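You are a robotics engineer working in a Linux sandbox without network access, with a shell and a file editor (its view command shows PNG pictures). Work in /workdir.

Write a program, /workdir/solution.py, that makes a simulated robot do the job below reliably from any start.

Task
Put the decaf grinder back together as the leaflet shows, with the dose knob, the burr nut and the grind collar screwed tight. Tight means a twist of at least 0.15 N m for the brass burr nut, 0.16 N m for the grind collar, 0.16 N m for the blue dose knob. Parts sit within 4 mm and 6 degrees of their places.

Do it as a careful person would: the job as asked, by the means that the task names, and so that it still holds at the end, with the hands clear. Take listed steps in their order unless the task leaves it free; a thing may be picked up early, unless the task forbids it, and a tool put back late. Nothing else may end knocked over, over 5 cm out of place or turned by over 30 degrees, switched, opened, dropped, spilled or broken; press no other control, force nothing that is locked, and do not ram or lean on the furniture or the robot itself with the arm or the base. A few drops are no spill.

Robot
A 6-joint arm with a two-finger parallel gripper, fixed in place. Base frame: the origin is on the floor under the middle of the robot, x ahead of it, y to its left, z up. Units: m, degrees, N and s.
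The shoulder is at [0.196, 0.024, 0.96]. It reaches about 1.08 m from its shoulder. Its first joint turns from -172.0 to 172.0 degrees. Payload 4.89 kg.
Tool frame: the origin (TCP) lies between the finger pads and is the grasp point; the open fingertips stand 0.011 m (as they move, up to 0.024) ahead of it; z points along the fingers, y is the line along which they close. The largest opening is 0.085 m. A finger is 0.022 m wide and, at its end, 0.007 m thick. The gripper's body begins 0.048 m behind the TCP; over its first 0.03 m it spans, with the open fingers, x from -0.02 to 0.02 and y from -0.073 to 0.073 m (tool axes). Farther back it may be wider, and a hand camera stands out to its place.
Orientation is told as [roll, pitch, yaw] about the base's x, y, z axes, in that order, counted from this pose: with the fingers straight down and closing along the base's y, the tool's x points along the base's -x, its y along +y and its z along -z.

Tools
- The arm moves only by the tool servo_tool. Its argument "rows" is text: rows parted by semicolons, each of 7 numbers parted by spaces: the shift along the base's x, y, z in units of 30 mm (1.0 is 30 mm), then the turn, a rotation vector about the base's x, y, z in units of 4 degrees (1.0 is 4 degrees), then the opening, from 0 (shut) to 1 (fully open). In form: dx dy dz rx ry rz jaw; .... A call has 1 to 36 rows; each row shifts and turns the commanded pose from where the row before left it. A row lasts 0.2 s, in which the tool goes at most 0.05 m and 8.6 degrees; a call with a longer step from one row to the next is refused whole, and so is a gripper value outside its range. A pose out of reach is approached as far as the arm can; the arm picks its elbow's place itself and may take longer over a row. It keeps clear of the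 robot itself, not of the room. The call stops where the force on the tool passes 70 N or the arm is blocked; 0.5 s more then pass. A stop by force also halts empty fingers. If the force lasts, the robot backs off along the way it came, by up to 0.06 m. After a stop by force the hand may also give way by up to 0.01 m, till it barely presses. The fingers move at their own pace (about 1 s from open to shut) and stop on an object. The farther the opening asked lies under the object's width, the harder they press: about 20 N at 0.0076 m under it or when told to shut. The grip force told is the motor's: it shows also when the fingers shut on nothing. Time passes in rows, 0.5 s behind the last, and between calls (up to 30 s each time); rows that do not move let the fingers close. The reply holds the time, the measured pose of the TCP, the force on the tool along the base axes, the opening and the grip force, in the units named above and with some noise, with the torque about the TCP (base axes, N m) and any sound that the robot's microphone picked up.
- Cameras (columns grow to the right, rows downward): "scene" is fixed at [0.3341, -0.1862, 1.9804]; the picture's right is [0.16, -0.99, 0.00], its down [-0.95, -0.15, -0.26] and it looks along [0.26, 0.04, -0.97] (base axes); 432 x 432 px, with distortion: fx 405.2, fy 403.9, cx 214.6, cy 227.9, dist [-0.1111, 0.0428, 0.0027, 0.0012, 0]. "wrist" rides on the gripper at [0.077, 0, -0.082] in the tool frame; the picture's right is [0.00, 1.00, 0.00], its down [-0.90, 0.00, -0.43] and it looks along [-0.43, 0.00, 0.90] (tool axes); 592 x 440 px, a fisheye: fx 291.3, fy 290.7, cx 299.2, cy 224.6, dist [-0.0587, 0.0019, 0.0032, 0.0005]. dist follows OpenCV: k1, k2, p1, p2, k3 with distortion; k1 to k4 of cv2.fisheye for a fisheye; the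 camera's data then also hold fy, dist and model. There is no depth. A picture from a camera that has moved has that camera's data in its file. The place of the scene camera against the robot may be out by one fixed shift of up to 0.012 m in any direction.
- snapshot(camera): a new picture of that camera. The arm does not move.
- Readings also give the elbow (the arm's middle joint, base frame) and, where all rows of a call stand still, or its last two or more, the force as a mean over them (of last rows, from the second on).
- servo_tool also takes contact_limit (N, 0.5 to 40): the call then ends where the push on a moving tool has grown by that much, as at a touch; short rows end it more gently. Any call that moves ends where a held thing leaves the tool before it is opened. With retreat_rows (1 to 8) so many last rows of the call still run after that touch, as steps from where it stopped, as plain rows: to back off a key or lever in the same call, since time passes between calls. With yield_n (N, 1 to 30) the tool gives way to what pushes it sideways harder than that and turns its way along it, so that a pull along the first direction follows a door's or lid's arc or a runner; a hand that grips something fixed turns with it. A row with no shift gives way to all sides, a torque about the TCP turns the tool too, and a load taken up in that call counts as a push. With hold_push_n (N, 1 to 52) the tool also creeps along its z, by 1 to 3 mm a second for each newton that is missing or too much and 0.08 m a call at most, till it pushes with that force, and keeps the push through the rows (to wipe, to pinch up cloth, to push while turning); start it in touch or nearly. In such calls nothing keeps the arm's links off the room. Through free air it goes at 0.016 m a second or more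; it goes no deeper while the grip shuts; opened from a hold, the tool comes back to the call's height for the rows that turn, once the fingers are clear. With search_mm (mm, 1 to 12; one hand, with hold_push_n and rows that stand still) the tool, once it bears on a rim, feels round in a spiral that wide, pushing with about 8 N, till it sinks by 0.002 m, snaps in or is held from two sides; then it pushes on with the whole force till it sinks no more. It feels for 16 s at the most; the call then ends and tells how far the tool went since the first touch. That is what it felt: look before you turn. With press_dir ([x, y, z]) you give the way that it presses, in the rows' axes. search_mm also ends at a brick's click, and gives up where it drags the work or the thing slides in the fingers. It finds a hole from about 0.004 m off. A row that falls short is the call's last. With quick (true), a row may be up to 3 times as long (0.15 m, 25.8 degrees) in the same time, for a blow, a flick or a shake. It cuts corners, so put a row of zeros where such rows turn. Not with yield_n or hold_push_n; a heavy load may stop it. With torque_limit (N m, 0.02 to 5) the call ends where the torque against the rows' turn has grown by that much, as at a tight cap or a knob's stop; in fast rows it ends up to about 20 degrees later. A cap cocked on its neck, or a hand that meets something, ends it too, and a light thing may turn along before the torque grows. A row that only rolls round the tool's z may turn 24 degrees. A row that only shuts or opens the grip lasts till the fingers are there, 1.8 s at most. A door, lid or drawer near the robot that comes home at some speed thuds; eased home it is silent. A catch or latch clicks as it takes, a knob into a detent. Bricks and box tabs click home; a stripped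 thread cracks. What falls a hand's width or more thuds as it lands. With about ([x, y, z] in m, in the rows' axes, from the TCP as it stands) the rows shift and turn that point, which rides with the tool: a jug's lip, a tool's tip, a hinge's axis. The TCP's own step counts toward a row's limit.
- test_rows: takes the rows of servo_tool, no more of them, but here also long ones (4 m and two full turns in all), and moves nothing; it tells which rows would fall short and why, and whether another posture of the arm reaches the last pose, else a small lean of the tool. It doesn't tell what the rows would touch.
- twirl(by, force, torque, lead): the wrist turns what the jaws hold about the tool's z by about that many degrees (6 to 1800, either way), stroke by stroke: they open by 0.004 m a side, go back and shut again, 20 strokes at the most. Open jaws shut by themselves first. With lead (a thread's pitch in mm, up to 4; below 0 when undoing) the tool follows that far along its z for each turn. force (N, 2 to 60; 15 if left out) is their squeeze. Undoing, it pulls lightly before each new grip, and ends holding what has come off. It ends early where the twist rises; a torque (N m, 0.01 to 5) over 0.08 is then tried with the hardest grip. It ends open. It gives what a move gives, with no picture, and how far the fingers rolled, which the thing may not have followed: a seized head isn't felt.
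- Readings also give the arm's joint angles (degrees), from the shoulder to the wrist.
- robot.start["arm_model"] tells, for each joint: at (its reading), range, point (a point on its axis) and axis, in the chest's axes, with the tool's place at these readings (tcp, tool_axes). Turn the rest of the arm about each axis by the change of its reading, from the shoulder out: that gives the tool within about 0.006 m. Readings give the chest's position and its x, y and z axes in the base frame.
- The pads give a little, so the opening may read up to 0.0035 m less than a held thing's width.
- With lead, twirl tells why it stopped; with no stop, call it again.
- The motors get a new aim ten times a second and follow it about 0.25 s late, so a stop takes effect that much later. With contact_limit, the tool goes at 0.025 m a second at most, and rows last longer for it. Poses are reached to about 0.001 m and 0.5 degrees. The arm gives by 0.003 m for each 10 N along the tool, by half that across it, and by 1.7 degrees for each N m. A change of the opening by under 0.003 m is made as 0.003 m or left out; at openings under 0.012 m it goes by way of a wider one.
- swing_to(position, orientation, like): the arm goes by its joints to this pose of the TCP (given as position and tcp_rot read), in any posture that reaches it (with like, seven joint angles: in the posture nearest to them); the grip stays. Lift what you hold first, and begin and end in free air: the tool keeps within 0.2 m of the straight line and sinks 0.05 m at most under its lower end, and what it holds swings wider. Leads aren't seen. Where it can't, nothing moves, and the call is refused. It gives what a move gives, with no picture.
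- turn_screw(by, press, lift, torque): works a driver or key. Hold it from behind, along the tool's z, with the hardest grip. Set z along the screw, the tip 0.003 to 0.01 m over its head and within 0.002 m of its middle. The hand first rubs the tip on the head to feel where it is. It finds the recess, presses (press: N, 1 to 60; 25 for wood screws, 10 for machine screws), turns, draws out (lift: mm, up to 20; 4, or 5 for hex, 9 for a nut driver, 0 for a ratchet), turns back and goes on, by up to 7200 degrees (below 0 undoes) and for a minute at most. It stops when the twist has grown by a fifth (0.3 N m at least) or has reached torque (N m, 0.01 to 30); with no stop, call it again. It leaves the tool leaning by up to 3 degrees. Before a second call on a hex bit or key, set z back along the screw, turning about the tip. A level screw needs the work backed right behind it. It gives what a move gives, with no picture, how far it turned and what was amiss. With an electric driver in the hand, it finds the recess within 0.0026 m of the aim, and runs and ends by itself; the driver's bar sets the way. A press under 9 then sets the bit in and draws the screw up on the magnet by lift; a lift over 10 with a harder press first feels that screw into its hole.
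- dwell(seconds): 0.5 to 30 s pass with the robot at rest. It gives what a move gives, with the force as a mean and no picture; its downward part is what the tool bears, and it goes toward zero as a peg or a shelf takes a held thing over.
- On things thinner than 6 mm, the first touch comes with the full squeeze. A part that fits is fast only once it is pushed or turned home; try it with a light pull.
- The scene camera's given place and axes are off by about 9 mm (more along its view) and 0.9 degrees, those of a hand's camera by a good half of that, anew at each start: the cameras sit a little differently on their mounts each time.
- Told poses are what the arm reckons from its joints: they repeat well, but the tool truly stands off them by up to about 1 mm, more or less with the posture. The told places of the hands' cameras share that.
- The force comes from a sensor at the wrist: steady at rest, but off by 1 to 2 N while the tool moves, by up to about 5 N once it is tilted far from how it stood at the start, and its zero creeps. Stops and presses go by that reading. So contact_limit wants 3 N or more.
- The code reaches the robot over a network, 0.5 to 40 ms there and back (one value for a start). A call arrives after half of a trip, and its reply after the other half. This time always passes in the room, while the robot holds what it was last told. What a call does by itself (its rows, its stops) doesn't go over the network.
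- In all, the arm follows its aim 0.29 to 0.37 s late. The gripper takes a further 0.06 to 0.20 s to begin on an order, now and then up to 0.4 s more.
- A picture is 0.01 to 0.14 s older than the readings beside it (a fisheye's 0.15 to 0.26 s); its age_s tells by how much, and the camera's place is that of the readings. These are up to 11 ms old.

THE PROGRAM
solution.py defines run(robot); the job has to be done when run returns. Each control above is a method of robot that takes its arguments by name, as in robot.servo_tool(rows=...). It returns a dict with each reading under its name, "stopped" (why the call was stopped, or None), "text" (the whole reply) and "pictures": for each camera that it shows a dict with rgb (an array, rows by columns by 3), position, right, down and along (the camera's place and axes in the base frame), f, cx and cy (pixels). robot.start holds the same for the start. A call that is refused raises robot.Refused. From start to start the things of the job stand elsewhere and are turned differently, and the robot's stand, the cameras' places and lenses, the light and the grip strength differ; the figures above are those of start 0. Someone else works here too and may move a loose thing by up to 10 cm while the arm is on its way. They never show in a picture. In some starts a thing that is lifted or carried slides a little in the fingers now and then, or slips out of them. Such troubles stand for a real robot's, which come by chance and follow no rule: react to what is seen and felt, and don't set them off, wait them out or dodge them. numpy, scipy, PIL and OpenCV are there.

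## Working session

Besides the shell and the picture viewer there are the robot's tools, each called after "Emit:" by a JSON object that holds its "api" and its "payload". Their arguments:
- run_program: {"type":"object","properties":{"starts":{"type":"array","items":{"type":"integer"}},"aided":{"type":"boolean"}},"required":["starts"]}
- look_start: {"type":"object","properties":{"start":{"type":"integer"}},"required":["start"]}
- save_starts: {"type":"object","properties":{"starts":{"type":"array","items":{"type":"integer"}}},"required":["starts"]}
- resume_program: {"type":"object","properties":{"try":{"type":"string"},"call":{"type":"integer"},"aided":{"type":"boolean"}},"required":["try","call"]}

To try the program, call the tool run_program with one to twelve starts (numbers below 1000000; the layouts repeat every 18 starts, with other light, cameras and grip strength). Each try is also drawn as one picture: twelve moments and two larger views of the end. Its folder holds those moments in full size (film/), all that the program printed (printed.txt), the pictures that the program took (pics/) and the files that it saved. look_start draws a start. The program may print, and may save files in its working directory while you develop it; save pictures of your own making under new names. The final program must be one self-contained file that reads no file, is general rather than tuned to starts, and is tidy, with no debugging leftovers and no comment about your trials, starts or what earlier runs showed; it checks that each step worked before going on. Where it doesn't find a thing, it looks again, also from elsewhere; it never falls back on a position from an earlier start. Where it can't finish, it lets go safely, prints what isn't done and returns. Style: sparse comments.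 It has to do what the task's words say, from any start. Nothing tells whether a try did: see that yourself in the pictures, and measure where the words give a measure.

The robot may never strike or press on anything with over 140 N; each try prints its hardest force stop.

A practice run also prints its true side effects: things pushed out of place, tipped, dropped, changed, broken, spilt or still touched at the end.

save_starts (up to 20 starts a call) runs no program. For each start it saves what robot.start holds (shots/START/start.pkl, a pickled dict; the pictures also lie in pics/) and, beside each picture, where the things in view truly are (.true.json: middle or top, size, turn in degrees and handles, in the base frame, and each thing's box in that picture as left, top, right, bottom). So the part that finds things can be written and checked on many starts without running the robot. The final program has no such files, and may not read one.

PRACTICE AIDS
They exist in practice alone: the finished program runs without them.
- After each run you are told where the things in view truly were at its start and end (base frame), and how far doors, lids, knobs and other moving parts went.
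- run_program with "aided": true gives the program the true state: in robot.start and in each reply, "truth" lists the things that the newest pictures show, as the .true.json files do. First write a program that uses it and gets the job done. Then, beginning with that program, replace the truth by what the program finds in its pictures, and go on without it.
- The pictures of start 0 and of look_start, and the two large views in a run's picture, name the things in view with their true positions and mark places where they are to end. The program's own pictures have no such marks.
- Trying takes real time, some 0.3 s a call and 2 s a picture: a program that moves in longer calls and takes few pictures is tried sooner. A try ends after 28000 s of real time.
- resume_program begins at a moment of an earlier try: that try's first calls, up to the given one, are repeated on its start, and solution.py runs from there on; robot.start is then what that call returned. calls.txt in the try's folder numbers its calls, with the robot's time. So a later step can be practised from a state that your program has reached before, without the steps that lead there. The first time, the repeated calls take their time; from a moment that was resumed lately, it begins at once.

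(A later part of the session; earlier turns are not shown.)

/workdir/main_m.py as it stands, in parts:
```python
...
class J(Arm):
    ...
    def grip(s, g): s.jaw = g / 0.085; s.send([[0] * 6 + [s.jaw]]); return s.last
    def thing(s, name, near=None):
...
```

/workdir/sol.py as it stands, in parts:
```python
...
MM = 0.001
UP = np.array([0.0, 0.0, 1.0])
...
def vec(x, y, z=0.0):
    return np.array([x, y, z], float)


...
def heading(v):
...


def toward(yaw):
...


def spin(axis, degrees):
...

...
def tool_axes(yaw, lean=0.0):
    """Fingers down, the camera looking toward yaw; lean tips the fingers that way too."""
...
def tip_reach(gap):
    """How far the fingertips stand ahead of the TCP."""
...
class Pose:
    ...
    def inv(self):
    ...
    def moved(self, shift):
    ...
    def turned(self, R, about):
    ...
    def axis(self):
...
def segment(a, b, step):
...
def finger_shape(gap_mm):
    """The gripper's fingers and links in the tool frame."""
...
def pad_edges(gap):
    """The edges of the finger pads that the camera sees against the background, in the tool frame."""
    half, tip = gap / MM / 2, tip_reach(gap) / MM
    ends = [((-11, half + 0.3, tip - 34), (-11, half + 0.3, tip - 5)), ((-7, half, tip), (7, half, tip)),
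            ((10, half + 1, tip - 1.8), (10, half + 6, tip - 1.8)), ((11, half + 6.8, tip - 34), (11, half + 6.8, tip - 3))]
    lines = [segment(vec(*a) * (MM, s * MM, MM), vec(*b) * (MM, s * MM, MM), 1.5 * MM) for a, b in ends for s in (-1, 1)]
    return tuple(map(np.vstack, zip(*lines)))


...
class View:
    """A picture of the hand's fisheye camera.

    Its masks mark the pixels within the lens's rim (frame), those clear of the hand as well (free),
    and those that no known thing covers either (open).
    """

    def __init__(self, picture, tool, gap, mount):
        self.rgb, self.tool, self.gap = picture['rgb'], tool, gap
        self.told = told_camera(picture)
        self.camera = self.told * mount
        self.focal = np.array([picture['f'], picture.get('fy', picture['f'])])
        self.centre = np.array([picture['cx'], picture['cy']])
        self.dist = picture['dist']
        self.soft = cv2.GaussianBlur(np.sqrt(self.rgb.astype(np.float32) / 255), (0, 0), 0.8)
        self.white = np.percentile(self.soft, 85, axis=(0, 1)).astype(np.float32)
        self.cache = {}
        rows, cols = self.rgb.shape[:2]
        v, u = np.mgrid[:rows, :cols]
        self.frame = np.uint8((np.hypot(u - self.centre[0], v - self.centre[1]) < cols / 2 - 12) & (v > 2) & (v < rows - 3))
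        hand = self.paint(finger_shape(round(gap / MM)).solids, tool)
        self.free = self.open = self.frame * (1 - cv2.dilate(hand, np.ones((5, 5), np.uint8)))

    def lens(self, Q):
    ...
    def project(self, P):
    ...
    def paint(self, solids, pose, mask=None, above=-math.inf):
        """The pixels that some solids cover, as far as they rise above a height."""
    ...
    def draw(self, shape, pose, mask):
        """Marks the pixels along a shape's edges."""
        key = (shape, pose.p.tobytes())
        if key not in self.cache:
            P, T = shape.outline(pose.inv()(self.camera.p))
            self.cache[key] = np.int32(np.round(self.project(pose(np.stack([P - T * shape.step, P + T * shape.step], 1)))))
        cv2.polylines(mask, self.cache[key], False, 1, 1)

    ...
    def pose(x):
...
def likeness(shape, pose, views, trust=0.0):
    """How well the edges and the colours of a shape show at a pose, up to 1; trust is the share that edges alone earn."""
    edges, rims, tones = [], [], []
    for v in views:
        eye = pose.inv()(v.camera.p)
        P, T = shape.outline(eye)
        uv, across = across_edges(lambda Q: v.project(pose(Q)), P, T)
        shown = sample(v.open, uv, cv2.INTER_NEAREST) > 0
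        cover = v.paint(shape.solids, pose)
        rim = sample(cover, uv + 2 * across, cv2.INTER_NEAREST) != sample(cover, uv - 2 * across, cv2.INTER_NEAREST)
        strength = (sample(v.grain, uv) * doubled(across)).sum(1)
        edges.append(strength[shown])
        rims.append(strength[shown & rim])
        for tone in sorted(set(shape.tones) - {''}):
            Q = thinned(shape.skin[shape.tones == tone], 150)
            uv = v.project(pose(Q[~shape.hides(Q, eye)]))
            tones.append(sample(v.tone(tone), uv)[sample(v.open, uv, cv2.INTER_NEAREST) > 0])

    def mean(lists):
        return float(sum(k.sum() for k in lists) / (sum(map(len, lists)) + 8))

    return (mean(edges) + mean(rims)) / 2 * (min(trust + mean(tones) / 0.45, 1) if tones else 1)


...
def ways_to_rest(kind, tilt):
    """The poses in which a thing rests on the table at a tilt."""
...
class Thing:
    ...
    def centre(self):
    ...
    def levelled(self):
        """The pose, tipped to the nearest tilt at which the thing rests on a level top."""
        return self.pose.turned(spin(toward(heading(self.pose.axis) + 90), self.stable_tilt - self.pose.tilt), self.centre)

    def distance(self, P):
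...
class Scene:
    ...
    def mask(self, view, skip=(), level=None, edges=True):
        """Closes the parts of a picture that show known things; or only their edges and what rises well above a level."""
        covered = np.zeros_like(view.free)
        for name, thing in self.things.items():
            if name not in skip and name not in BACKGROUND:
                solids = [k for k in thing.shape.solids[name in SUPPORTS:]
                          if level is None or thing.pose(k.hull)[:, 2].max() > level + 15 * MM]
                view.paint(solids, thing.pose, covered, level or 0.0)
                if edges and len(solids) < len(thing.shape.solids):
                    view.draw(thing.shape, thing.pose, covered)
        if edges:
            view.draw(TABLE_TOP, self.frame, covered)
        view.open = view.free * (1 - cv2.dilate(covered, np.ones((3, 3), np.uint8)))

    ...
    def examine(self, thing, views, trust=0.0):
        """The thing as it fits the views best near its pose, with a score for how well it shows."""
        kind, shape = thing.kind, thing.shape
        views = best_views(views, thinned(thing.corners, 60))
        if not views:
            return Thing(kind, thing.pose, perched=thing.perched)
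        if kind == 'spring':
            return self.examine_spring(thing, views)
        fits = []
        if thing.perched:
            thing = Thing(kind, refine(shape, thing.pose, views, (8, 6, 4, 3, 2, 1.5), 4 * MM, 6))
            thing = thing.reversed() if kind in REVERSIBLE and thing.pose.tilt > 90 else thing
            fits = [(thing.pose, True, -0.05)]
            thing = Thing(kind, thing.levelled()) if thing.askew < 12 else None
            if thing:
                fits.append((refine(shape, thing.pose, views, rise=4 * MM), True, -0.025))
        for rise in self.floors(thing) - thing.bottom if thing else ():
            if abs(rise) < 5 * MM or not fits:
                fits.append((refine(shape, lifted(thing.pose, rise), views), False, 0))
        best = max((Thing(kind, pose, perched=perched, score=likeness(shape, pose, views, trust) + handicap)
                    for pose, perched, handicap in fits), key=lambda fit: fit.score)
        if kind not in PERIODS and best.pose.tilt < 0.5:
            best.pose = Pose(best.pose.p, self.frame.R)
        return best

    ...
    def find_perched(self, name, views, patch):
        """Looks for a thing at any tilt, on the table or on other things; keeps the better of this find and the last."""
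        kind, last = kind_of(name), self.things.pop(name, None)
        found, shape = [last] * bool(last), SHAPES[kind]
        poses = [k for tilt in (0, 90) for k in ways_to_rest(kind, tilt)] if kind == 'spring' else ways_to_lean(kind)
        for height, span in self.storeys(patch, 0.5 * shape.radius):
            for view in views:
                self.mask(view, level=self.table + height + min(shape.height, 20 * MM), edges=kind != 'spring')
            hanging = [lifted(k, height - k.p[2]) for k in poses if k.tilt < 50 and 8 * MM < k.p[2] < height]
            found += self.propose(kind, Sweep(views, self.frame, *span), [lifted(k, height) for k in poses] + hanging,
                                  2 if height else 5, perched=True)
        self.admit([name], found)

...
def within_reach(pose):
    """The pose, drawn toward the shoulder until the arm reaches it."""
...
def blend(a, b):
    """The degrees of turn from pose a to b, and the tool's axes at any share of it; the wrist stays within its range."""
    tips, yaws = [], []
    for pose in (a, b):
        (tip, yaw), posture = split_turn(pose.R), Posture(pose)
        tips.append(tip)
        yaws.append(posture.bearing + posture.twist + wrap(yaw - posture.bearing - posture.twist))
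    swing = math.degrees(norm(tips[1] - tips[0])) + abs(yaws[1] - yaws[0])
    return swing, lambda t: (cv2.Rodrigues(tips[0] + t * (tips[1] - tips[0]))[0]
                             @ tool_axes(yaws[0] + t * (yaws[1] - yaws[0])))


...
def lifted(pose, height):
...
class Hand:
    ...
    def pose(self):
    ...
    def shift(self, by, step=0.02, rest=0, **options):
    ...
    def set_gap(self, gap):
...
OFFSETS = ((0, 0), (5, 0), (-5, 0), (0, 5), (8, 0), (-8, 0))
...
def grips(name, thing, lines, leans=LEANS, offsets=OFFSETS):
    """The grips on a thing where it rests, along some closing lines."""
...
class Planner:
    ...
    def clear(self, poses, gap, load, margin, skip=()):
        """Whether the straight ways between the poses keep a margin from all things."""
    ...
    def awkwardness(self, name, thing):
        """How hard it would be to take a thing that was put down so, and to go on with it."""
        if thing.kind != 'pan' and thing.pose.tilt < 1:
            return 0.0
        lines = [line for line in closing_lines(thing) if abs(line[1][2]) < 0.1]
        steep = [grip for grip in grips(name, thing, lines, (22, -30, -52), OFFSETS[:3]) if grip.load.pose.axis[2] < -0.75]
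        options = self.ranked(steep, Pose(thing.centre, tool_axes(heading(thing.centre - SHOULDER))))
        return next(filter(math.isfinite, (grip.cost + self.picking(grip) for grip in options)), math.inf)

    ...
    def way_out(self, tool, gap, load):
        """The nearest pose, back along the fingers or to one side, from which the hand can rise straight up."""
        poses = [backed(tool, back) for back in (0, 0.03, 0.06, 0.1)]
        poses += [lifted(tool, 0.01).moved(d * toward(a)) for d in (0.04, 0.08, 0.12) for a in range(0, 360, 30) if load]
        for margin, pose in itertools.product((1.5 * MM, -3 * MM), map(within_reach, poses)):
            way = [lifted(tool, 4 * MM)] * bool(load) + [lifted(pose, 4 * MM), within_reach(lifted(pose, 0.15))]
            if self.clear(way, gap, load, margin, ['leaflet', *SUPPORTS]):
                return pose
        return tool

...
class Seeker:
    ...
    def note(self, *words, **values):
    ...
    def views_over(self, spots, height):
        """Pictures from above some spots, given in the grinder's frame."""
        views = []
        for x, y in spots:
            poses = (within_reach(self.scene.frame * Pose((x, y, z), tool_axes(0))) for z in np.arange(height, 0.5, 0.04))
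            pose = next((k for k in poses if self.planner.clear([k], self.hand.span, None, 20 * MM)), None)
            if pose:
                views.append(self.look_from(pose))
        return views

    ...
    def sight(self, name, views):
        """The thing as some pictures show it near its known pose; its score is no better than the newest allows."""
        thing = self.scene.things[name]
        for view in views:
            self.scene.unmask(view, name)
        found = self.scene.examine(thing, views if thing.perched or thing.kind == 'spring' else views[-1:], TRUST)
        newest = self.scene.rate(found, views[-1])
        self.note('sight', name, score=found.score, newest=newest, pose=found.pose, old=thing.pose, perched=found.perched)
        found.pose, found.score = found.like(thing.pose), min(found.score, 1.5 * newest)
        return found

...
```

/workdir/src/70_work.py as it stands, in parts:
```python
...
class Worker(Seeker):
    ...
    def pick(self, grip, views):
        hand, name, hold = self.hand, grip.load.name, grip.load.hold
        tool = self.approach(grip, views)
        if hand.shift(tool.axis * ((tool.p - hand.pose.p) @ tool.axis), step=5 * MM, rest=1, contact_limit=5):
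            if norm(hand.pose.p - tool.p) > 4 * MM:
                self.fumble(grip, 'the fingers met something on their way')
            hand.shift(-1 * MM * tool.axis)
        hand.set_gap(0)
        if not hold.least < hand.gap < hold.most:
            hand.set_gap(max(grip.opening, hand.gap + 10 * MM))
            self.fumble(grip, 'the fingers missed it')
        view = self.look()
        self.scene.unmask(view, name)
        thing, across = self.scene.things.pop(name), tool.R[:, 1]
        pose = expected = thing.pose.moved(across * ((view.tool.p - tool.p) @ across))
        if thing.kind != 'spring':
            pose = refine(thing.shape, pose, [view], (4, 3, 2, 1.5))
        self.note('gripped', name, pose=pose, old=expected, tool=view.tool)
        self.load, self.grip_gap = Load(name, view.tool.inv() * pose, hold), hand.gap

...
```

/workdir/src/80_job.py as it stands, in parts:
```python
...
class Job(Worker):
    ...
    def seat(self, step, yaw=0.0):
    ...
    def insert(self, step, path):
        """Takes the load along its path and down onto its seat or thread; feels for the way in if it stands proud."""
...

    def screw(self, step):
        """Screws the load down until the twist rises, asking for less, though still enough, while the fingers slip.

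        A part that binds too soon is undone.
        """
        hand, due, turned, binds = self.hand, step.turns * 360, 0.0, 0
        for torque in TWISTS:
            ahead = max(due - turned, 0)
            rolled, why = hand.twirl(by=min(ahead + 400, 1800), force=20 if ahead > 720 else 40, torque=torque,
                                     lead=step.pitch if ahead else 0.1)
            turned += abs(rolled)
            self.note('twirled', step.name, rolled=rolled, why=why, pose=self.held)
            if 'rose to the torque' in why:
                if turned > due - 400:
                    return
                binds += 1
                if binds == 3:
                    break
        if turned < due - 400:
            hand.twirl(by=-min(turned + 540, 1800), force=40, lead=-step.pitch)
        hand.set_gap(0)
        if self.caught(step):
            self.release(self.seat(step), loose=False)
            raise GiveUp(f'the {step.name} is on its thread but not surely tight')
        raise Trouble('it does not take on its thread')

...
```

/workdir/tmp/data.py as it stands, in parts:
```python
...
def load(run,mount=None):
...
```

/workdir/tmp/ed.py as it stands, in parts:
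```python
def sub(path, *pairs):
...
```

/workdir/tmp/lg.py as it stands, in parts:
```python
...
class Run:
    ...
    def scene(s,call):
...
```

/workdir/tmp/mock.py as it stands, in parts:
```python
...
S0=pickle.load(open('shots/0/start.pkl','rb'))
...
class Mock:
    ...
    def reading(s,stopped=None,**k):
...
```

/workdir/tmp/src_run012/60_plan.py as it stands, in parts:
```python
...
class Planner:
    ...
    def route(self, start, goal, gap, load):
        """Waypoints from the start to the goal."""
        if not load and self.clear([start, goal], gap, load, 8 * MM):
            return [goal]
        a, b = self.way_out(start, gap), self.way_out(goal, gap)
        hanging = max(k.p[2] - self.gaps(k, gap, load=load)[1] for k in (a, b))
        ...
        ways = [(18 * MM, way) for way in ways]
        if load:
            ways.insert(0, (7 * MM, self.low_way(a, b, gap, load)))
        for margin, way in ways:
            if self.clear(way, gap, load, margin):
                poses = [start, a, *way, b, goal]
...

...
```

```bash
cd /workdir && python3 tmp/lg.py 017_start75 397 425 | cut -c1-230
```

```text
398 1089.9 servo 1 {} [0, 0, 290] [0, 0, -30] [-1.8, -0.1, 0.3] [0.01, -0.25, 0.03] 49.3  
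399 1094.0 servo 15 {} [98, 267, 158] [0, 0, -36] [-1.8, 0.1, 0.8] [0.0, -0.26, 0.04] 49.3  
     ('sight', 'collar') {'score': 0.75, 'newest': 0.75, 'pose': [53.2, 299.2, 0.3], 'old': [53.5, 299.4, 0.2], 'perched': False}
401 1096.2 servo 5 {} [53, 298, 96] [0, 0, -30] [-1.7, 0.0, 0.6] [-0.02, -0.24, 0.02] 68.4  
     ('sight', 'collar') {'score': 0.76, 'newest': 0.77, 'pose': [53.5, 298.7, 0.2], 'old': [53.2, 299.2, 0.3], 'perched': False}
403 1098.6 servo 8 {'contact_limit': 5} [53, 299, 62] [0, 0, -30] [-1.6, -0.5, 0.5] [0.06, -0.24, 0.03] 68.4  
404 1100.5 servo 1 {} [53, 299, 62] [0, 0, -30] [-1.8, -0.7, 0.8] [0.34, -0.37, 0.03] 55.7  
     ('gripped', 'collar') {'pose': [53.1, 298.6, 0.7], 'old': [53.3, 298.4, 0.2], 'tool': [53.1, 298.5, 61.8]}
406 1108.3 servo 34 {} [0, 0, 313] [0, 0, -45] [-1.4, 0.1, -5.7] [-0.02, -0.2, 0.03] 55.7  
     ('hover', 'collar') {'pose': [-0.2, -0.6, 252.1], 'old': [-0.2, -0.6, 252.1]}
408 1109.6 servo 2 {} [0, 0, 313] [0, 0, -45] [-1.5, 0.2, -6.0] [-0.05, -0.21, 0.01] 55.7  
409 1113.2 servo 15 {'contact_limit': 4} [0, 0, 251] [0, 0, -45] [-1.1, -0.3, -4.8] [-0.12, -0.06, 0.01] 55.1 stopped in row 15: the force on the tool changed by as much  
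     ('lowered', 'collar') {'height': np.float64(0.0), 'pose': [0.1, 0.3, 189.5]}
410 1130.4 servo 2 {'hold_push_n': 8, 'search_mm': 4, 'press_dir': [0, 0, -1]} [0, 0, 250] [-1, 0, -47] [-5.7, 1.5, 1.1] [0.16, -0.45, 0.05] 55.1  ['the tool went since the first touch: [0.0001, 0.0004, -0.001]']
     ('searched', 'collar') {'height': np.float64(0.0), 'pose': [-1.1, -0.0, 188.7]}
411 1132.2 servo 8 {'contact_limit': 11} [0, 0, 250] [-1, 1, -47] [-2.4, -0.3, -7.1] [0.07, -0.46, 0.01] 55.1 stopped in row 6: the force on the tool changed by as much a 
412 1197.7 twirl 1 {'by': 1480.0, 'force': 20, 'torque': 0.24, 'lead': 2.2} [1, 0, 247] [0, -1, -167] [-2.0, -0.3, -0.1] [0.04, -0.28, 0.02] 69.9  ['fingers rolled: 1020.0', 'strokes: 7']
     ('twirled', 'collar') {'rolled': 1020.0, 'why': '', 'pose': [0.1, -0.4, 185.6]}
413 1222.0 twirl 1 {'by': 460.0, 'force': 40, 'torque': 0.24, 'lead': 2.2} [1, 0, 246] [0, 1, 19] [-2.3, -0.2, -0.1] [0.03, -0.31, 0.03] 69.6 the twist at the wrist rose to the torque asked for ['fingers rolled: 39.0', 'strokes: 2
     ('twirled', 'collar') {'rolled': 39.0, 'why': 'the twist at the wrist rose to the torque asked for', 'pose': [-0.8, -0.2, 185.3]}
414 1223.0 servo 1 {} [1, 0, 246] [0, 1, 19] [-2.1, -0.6, -0.3] [0.08, -0.28, 0.02] 62.9  
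415 1224.9 servo 6 {} [2, 0, 297] [0, 1, 19] [-1.4, -0.5, -0.7] [0.07, -0.21, 0.01] 62.9  
     ('seen', 'collar') {'score': 0.75, 'there': 0.74, 'pose': [0.2, 0.1, 178.3], 'old': [0.0, 0.0, 178.0]}
417 1225.9 servo 1 {} [2, 0, 297] [0, 1, 19] [-1.4, -0.6, -0.6] [0.08, -0.21, 0.0] 62.9  
418 1228.7 servo 10 {} [-166, 230, 150] [0, 0, 5] [-2.0, -0.6, -0.3] [0.08, -0.3, 0.02] 62.9  
     ('sight', 'pin') {'score': 0.9, 'newest': 0.9, 'pose': [-221.4, 224.6, -0.0], 'old': [-221.0, 225.6, 0.0], 'perched': False}
420 1232.2 servo 5 {} [-216, 225, 87] [0, 0, 0] [-1.7, -0.1, 0.1] [0.02, -0.23, 0.02] 27.5  
     ('sight', 'pin') {'score': 0.64, 'newest': 0.64, 'pose': [-220.3, 224.5, 0.0], 'old': [-221.4, 224.6, -0.0], 'perched': False}
422 1233.3 servo 2 {} [-215, 225, 87] [0, 0, 0] [-2.0, -0.1, 0.0] [0.01, -0.29, 0.01] 27.5  
423 1235.6 servo 8 {'contact_limit': 5} [-215, 225, 55] [0, 0, 0] [-1.7, -0.3, 0.5] [0.04, -0.22, 0.03] 27.5  
424 1236.9 servo 1 {} [-215, 225, 55] [0, 0, 0] [-1.7, -0.4, 0.3] [0.06, -0.24, 0.03] 13.9  
     ('gripped', 'pin') {'pose': [-220.3, 223.9, 0.0], 'old': [-220.3, 224.6, 0.0], 'tool': [-215.0, 224.6, 54.7]}
```

```bash
cd /workdir && cat build.py && python3 - <<'EOF'
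import sys; sys.path.insert(0,'tmp')
from ed import *
sub('src/80_job.py','''    def screw(self, step):''','''    def reach_down(self, height):
        """Lowers the opened fingers to their hold on a load that stands at a height, if they are too high for it."""
        hand, hold = self.hand, self.load.hold
        excess = hand.pose.p[2] - tip_reach(hold.width) - (height + hold.anchor[2] - hold.depth)
        if excess > 2.5 * MM:
            hand.set_gap(max(hold.free, hand.gap))
            hand.shift((1 * MM - excess) * UP, step=2 * MM, rest=2, contact_limit=5)

    def screw(self, step):''',
'''            ahead = max(due - turned, 0)
''','''            ahead = max(due - turned, 0)
            self.reach_down(self.seat(step).p[2] + step.thread * ahead / due)
''')
sub('src/70_work.py',"pose = expected = thing.pose.moved","pose = thing.pose.moved","pose=pose, old=expected, tool","pose=pose, tool")
EOF
awk 'length>120 {print FILENAME":"FNR": "length}' src/*.py; sed -n 1,200p tmp/mock.py
```

```text
import sys, glob
parts = [open(f).read().strip('\n') for f in sorted(glob.glob('src/*.py'))] + [open(f).read().strip('\n') for f in sys.argv[1:]]
open('solution.py', 'w').write('\n\n\n'.join(parts) + '\n')
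open('sol.py', 'w').write('\n\n\n'.join(open(f).read().strip('\n') for f in sorted(glob.glob('src/*.py'))) + '\n')
src/20_shapes.py:159: 124
src/20_shapes.py:160: 121
src/30_view.py:25: 124
src/30_view.py:56: 123
src/45_find.py:67: 122
src/47_scene.py:86: 123
src/47_scene.py:149: 122
src/47_scene.py:195: 143
src/47_scene.py:196: 126
src/47_scene.py:242: 121
src/50_arm.py:49: 121
src/60_plan.py:142: 123
src/60_plan.py:200: 121
src/70_work.py:72: 122
src/70_work.py:98: 122
import sys,pickle,time,copy,random; sys.path.insert(0,'.')
import sol; from sol import *
res={**pickle.load(open('tmp/scenes_new0.pkl','rb')),**pickle.load(open('tmp/scenes_new1.pkl','rb'))}
S0=pickle.load(open('shots/0/start.pkl','rb'))
CAM=Pose(S0['position'],FINGERS_DOWN).inv()*told_camera(S0['pictures']['wrist'])
class Mock:
    class Refused(Exception): pass
    def __init__(s,run,slip):
        s.g=Pose(*res[run]['grinder'][1:]); s.sc=Scene(s.g); s.pl=Planner(s.sc); s.slip=slip
        for n,(k,p,R) in res[run].items():
            if k not in('leaflet','grinder','wall'):
                t=Thing(k,Pose(p,R))
                if k=='spring' and t.pose.tilt>20 and t.bottom>s.sc.table+0.004: t=Thing(k,Pose((*t.centre[:2],s.sc.floors(t)[-1]),s.g.R))
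                s.sc.things[n]=t
        s.pose=Pose(S0['position'],FINGERS_DOWN); s.gap=0.085; s.t=0; s.held=None; s.start={**S0}; s.bad={}; s.trace=[]; s.carry=0; s.twirled=0; s.pics=0; s.picks=0
    def reading(s,stopped=None,**k):
        return dict(time_s=s.t,position=list(s.pose.p),tcp_rot=list(Rotation.from_matrix(s.pose.R@FINGERS_DOWN).as_euler('xyz',degrees=True)),finger_gap=s.gap,stopped=stopped,text='',**k)
    def snapshot(s,camera):
        c=s.pose*CAM; s.pics+=1; return dict(pictures={'wrist':{**S0['pictures']['wrist'],'position':c.p,'right':c.R[:,0],'down':c.R[:,1],'along':c.R[:,2]}})
    def letgo(s):
        n,l=s.held; s.sc.things[n]=Thing(l.kind,s.pose*l.pose); s.held=None
    def twirl(s,by,force,torque=None,lead=0):
        assert 6<=abs(by)<=1800
        st=[k for k in STEPS if k.name==s.held[0]][0]; r=min(by,st.turns*360-s.twirled); s.twirled+=r; s.pose=lifted(s.pose,-r/360*lead*MM); s.t+=r/360*25
        return s.reading('the twist at the wrist rose to the torque asked for' if r<by else None,**{'fingers rolled':r})
    def servo_tool(s,rows,contact_limit=None,**k):
        rows=[np.array(r.split(),float) for r in rows.split(';')]; assert len(rows)<=36
        for r in rows:
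            assert norm(r[:3])*0.03<=0.0501 and norm(r[3:6])*4<=8.6,r
            s.t+=max(0.2,norm(r[:3])*0.03/0.025 if contact_limit else 0)
            s.pose=Pose(s.pose.p+r[:3]*0.03,Rotation.from_rotvec(r[3:6]*4,degrees=True).as_matrix()@s.pose.R)
            want=r[6]*0.085
            if s.held and want>s.gap+0.002: s.letgo()
            if not s.held:
                was,s.gap=s.gap,want
                if want==0:
                    X=np.stack(np.meshgrid(np.arange(-10,10.1,2)*MM,np.arange(-1,1.001,0.02)*was/2,tip_reach(was-0.012)-np.arange(1,20,2)*MM),-1).reshape(-1,3)
                    hits={n:X[t.distance(s.pose(X))<0] for n,t in s.sc.things.items() if t.kind in HOLDS}; n=max(hits,key=lambda n:len(hits[n]))
                    t=s.sc.things[n]
                    if len(hits[n]):
                        s.held=(n,Thing(t.kind,s.pose.inv()*t.pose)); del s.sc.things[n]; s.gap=np.ptp(hits[n][:,1])+0.0005; s.carry=0; s.twirled=0; s.t+=1; s.doom=random.uniform(3,40) if random.random()<s.slip else 1e9; s.picks+=1
            if not Posture(s.pose).sound: s.bad['unsound',s.held and s.held[0]]=round(Posture(s.pose).twist),round(Posture(s.pose).span,3)
            if not contact_limit and norm(r[:3])>0:
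                d,h=s.pl.gaps(s.pose,s.gap,load=s.held and s.held[1])
                for n,x in {**d,'table':h}.items():
                    if x<0.0 and n!='leaflet': s.bad[n,s.held and s.held[0]]=min(s.bad.get((n,s.held and s.held[0]),9),round(x*1000,1))
            if s.held:
                n,l=s.held; p=s.pose*l.pose; low=p(l.shape.corners)[:,2].min(); s.trace.append((n,s.g.inv()(p(l.shape.middle)),low-s.sc.table)); s.carry+=1
                st=[k for k in STEPS if k.name==n][0]; seat=s.g(st.seat); near=norm((p.p-seat)[:2])<0.01
                if s.carry>s.doom:
                    tilt=random.choice((0,*TILTS.get(l.kind,()))); s.held=None; s.gap=0
                    for k in range(999):
                        c=p(l.shape.middle)+vec(random.gauss(0,0.01+k*0.001),random.gauss(0,0.01+k*0.001))
                        t=Thing(l.kind,Pose((*c[:2],s.sc.floors(Thing('nut',Pose(c)))[-1]),spin(UP,random.uniform(0,360)))*resting(l.shape,spin((0,1,0),tilt))); P=t.pose(t.shape.skin)+0.002*UP
                        if min(s.sc.distances(P,np.zeros(len(P)),['leaflet']).values(),default=1)>0.001 and s.g.inv()(c)[0]>-0.28: break
                    s.sc.things[n]=t; s.last=(n,tilt,np.round(s.g.inv()(t.centre)*1000).tolist(),{k:round(float(v)*1000) for k,v in s.sc.distances(P,np.zeros(len(P)),['leaflet',n],0.05).items() if v<0.05})
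                    print('   mock slip',n,tilt); return s.reading('the held thing left the tool')
                floor=seat[2]+st.thread if near else s.sc.table
                if contact_limit and low<floor: s.pose=lifted(s.pose,floor-low); return s.reading('contact')
        s.t+=0.6
        return s.reading()
def play(run,slip=0):
    m=Mock(run,slip)
    def register(self): self.scene=Scene(m.g); self.planner=Planner(self.scene); self.hand.move(Pose((0.62,-0.12,1.2),tool_axes(0))); return []
    def find(self,names,views,*a,**k):
        for n in names:
            if n not in self.things and n in m.sc.things: self.things[n]=Thing(m.sc.things[n].kind,m.sc.things[n].pose,score=0.9)
    Seeker.register=register; Scene.find=find; Scene.find_perched=lambda *a:None; Scene.mask=lambda *a,**k:None
    Scene.examine=lambda self,th,v,*a:next((Thing(t.kind,t.pose,score=0.9) for t in m.sc.things.values() if t.kind==th.kind and norm(t.centre-th.centre)<0.008),Thing(th.kind,th.pose))
    sol.refine=lambda sh,p,v,r=None:p; sol.likeness=lambda sh,p,v,*a:0.8*any(t.shape is sh and norm(t.centre-p(sh.middle))<0.009 for t in m.sc.things.values()); sol.sag=lambda sh,p,*a:p; sol.match_outline=lambda sh,ps,v,reach=0:(sol.likeness(sh,ps[0],v),ps[0])
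    t0=time.time(); sol.run(m); print(run,'cpu',round(time.time()-t0),'sim',round(m.t),'pics',m.pics,'picks',m.picks,m.bad,getattr(m,'last',''),flush=True)
    return m
def draw(m,run):
    im=np.full((760,1260,3),255,np.uint8); f=lambda p:(int(630-p[1]*1000),int(430-p[0]*1000))
    for n,(k,p,R) in res[run].items():
        for so in SHAPES[k].solids: cv2.fillConvexPoly(im,cv2.convexHull(np.int32([f(q) for q in m.g.inv()(Pose(p,R)(so.hull))])),(200,200,200))
    for (n,p,h),(n2,q,h2) in zip(m.trace,m.trace[1:]):
        if n==n2: c=min(1,max(h,h2)/0.15); cv2.line(im,f(p),f(q),(0,int(200*(1-c)),int(255*c)),2)
        else: cv2.putText(im,n2,f(q),0,0.5,(255,0,0))
    return im
if __name__=='__main__':
    for i,run in enumerate(res):
        if any(run.endswith('t'+a) or a=='p%d'%(i%2) for a in sys.argv[2:]): random.seed(run+sys.argv[1]); play(run,float(sys.argv[1]))
```

```bash
cd /workdir && python3 - <<'EOF'
import sys; sys.path.insert(0,'tmp')
from ed import *
sub('src/20_shapes.py',
'''            ((10, half + 1, tip - 1.8), (10, half + 6, tip - 1.8)), ((11, half + 6.8, tip - 34), (11, half + 6.8, tip - 3))]
    lines = [segment(vec(*a) * (MM, s * MM, MM), vec(*b) * (MM, s * MM, MM), 1.5 * MM) for a, b in ends for s in (-1, 1)]
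''','''            ((10, half + 1, tip - 1.8), (10, half + 6, tip - 1.8)),
            ((11, half + 6.8, tip - 34), (11, half + 6.8, tip - 3))]
    lines = [segment(*np.array(pair) * (MM, s * MM, MM), 1.5 * MM) for pair in ends for s in (-1, 1)]
''')
sub('src/30_view.py',
'''        self.frame = np.uint8((np.hypot(u - self.centre[0], v - self.centre[1]) < cols / 2 - 12) & (v > 2) & (v < rows - 3))
        hand = self.paint(finger_shape(round(gap / MM)).solids, tool)
        self.free = self.open = self.frame * (1 - cv2.dilate(hand, np.ones((5, 5), np.uint8)))
''','''        frame = (np.hypot(u - self.centre[0], v - self.centre[1]) < cols / 2 - 12) & (v > 2) & (v < rows - 3)
        hand = self.paint(finger_shape(round(gap / MM)).solids, tool)
        self.free = self.open = np.uint8(frame) * (1 - cv2.dilate(hand, np.ones((5, 5), np.uint8)))
''',
'''    Its masks mark the pixels within the lens's rim (frame), those clear of the hand as well (free),
    and those that no known thing covers either (open).
''','''    Its masks mark the pixels that are clear of the hand (free), and those that no known thing covers either (open).
''',
'''            self.cache[key] = np.int32(np.round(self.project(pose(np.stack([P - T * shape.step, P + T * shape.step], 1)))))
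''','''            dashes = np.stack([P - T * shape.step, P + T * shape.step], 1)
            self.cache[key] = np.int32(np.round(self.project(pose(dashes))))
''')
sub('src/45_find.py','''"""How well the edges and the colours of a shape show at a pose, up to 1; trust is the share that edges alone earn."""''',
'''"""How well a shape's edges and colours show at a pose, up to 1; trust is the share that edges alone earn."""''')
sub('src/47_scene.py',
'''        return self.pose.turned(spin(toward(heading(self.pose.axis) + 90), self.stable_tilt - self.pose.tilt), self.centre)
''','''        hinge = toward(heading(self.pose.axis) + 90)
        return self.pose.turned(spin(hinge, self.stable_tilt - self.pose.tilt), self.centre)
''',
'''"""Closes the parts of a picture that show known things; or only their edges and what rises well above a level."""''',
'''"""Closes the parts of a picture that show known things; with a level, just their edges and what is higher."""''',
'''        fits = []
        for z, perched in [(z, False) for z in self.floors(thing) if abs(z - thing.bottom) < 10 * MM] + [(thing.bottom, True)] * thing.perched:
            poses = [Pose((*thing.centre[:2], z), self.frame.R) * k for tilt in (0, 90) for k in ways_to_rest('spring', tilt)]
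''','''        fits, ways = [], ways_to_rest('spring', 0) + ways_to_rest('spring', 90)
        floors = [(z, False) for z in self.floors(thing) if abs(z - thing.bottom) < 10 * MM]
        for z, perched in floors + [(thing.bottom, True)] * thing.perched:
            poses = [Pose((*thing.centre[:2], z), self.frame.R) * way for way in ways]
''',
'''"""Looks for a thing at any tilt, on the table or on other things; keeps the better of this find and the last."""''',
'''"""Looks for a thing at any tilt, on the table or on other things; keeps an earlier find if it is better."""''')
sub('src/50_arm.py','''"""The degrees of turn from pose a to b, and the tool's axes at any share of it; the wrist stays within its range."""''',
'''"""The degrees of turn from pose a to b within the wrist's range, and the tool's axes at any share of it."""''')
sub('src/60_plan.py',
'''        steep = [grip for grip in grips(name, thing, lines, (22, -30, -52), OFFSETS[:3]) if grip.load.pose.axis[2] < -0.75]
''','''        steep = [k for k in grips(name, thing, lines, (22, -30, -52), OFFSETS[:3]) if k.load.pose.axis[2] < -0.75]
''',
'''        poses += [lifted(tool, 0.01).moved(d * toward(a)) for d in (0.04, 0.08, 0.12) for a in range(0, 360, 30) if load]
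''','''        if load:
            poses += [lifted(tool, 0.01).moved(d * toward(a)) for d in (0.04, 0.08, 0.12) for a in range(0, 360, 30)]
''')
sub('src/70_work.py',
'''            poses = (within_reach(self.scene.frame * Pose((x, y, z), tool_axes(0))) for z in np.arange(height, 0.5, 0.04))
            pose = next((k for k in poses if self.planner.clear([k], self.hand.span, None, 20 * MM)), None)
''','''            poses = (self.scene.frame * Pose((x, y, z), tool_axes(0)) for z in np.arange(height, 0.5, 0.04))
            pose = next((k for k in map(within_reach, poses) if self.planner.clear([k], gap, None, 20 * MM)), None)
''',
'''        views = []
        for x, y in spots:''','''        views, gap = [], self.hand.span
        for x, y in spots:''',
'''        self.note('sight', name, score=found.score, newest=newest, pose=found.pose, old=thing.pose, perched=found.perched)
''','''        self.note('sight', name, score=found.score, newest=newest, pose=found.pose, old=thing.pose, up=found.perched)
''')
sub('tmp/mock.py',"finger_gap=s.gap,stopped=stopped","finger_gap=s.gap,ft_force=[0,0,0],stopped=stopped",
"                floor=seat[2]+st.thread if near else s.sc.table\n","                floor=seat[2]+st.thread if near else s.sc.table\n                if contact_limit and n=='pan' and near and r[2]==0 and s.g.inv()(p.p)[0]>-0.118: return s.reading('contact')\n",
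"s.start={**S0};","s.start={**S0};")
open('build.py','w').write('''import sys, glob, re
source = '\\n\\n\\n'.join(open(f).read().strip('\\n') for f in sorted(glob.glob('src/*.py')))
open('sol.py', 'w').write(source + '\\n')
if sys.argv[1:]:
    source = '\\n\\n\\n'.join([source] + [open(f).read().strip('\\n') for f in sys.argv[1:]])
else:
    source = source.replace("    def note(self, *words, **values):\\n        pass\\n\\n", '')
    source = re.sub(r'(?m)^ *self\\.note\\(.*\\n', '', source)
open('solution.py', 'w').write(source + '\\n')
''')
EOF
grep -n "\.frame\b" src/30_view.py src/40_grinder.py | head; grep -n "v\.frame\|view\.frame" src/*.py; python3 build.py; awk 'length>120 {print FILENAME":"FNR": "length}' solution.py; grep -n "note(" solution.py; python3 -m pyflakes solution.py 2>&1 | head; wc solution.py; timeout 550 python3 tmp/mock.py 0.1 0 8 2>&1 | tail -12
```

```text
python3.13: No module named pyflakes
 2027 12183 98159 solution.py
   mock slip spring 2 90
spring 2: it slipped out of the fingers
The grinder is assembled.
runs/010_start0 cpu 23 sim 846 pics 104 picks 18 {} ('spring 2', 90, [-76.0, 84.0, 6.0], {'grinder': 1, 'pan': 32})
The grinder is assembled.
runs/010_start8 cpu 20 sim 822 pics 100 picks 18 {} 
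```

```bash
cd /workdir && python3 build.py dev/log.py && rm -rf tmp/src_run018 && cp -r src tmp/src_run018
```

```text
(no output)
```

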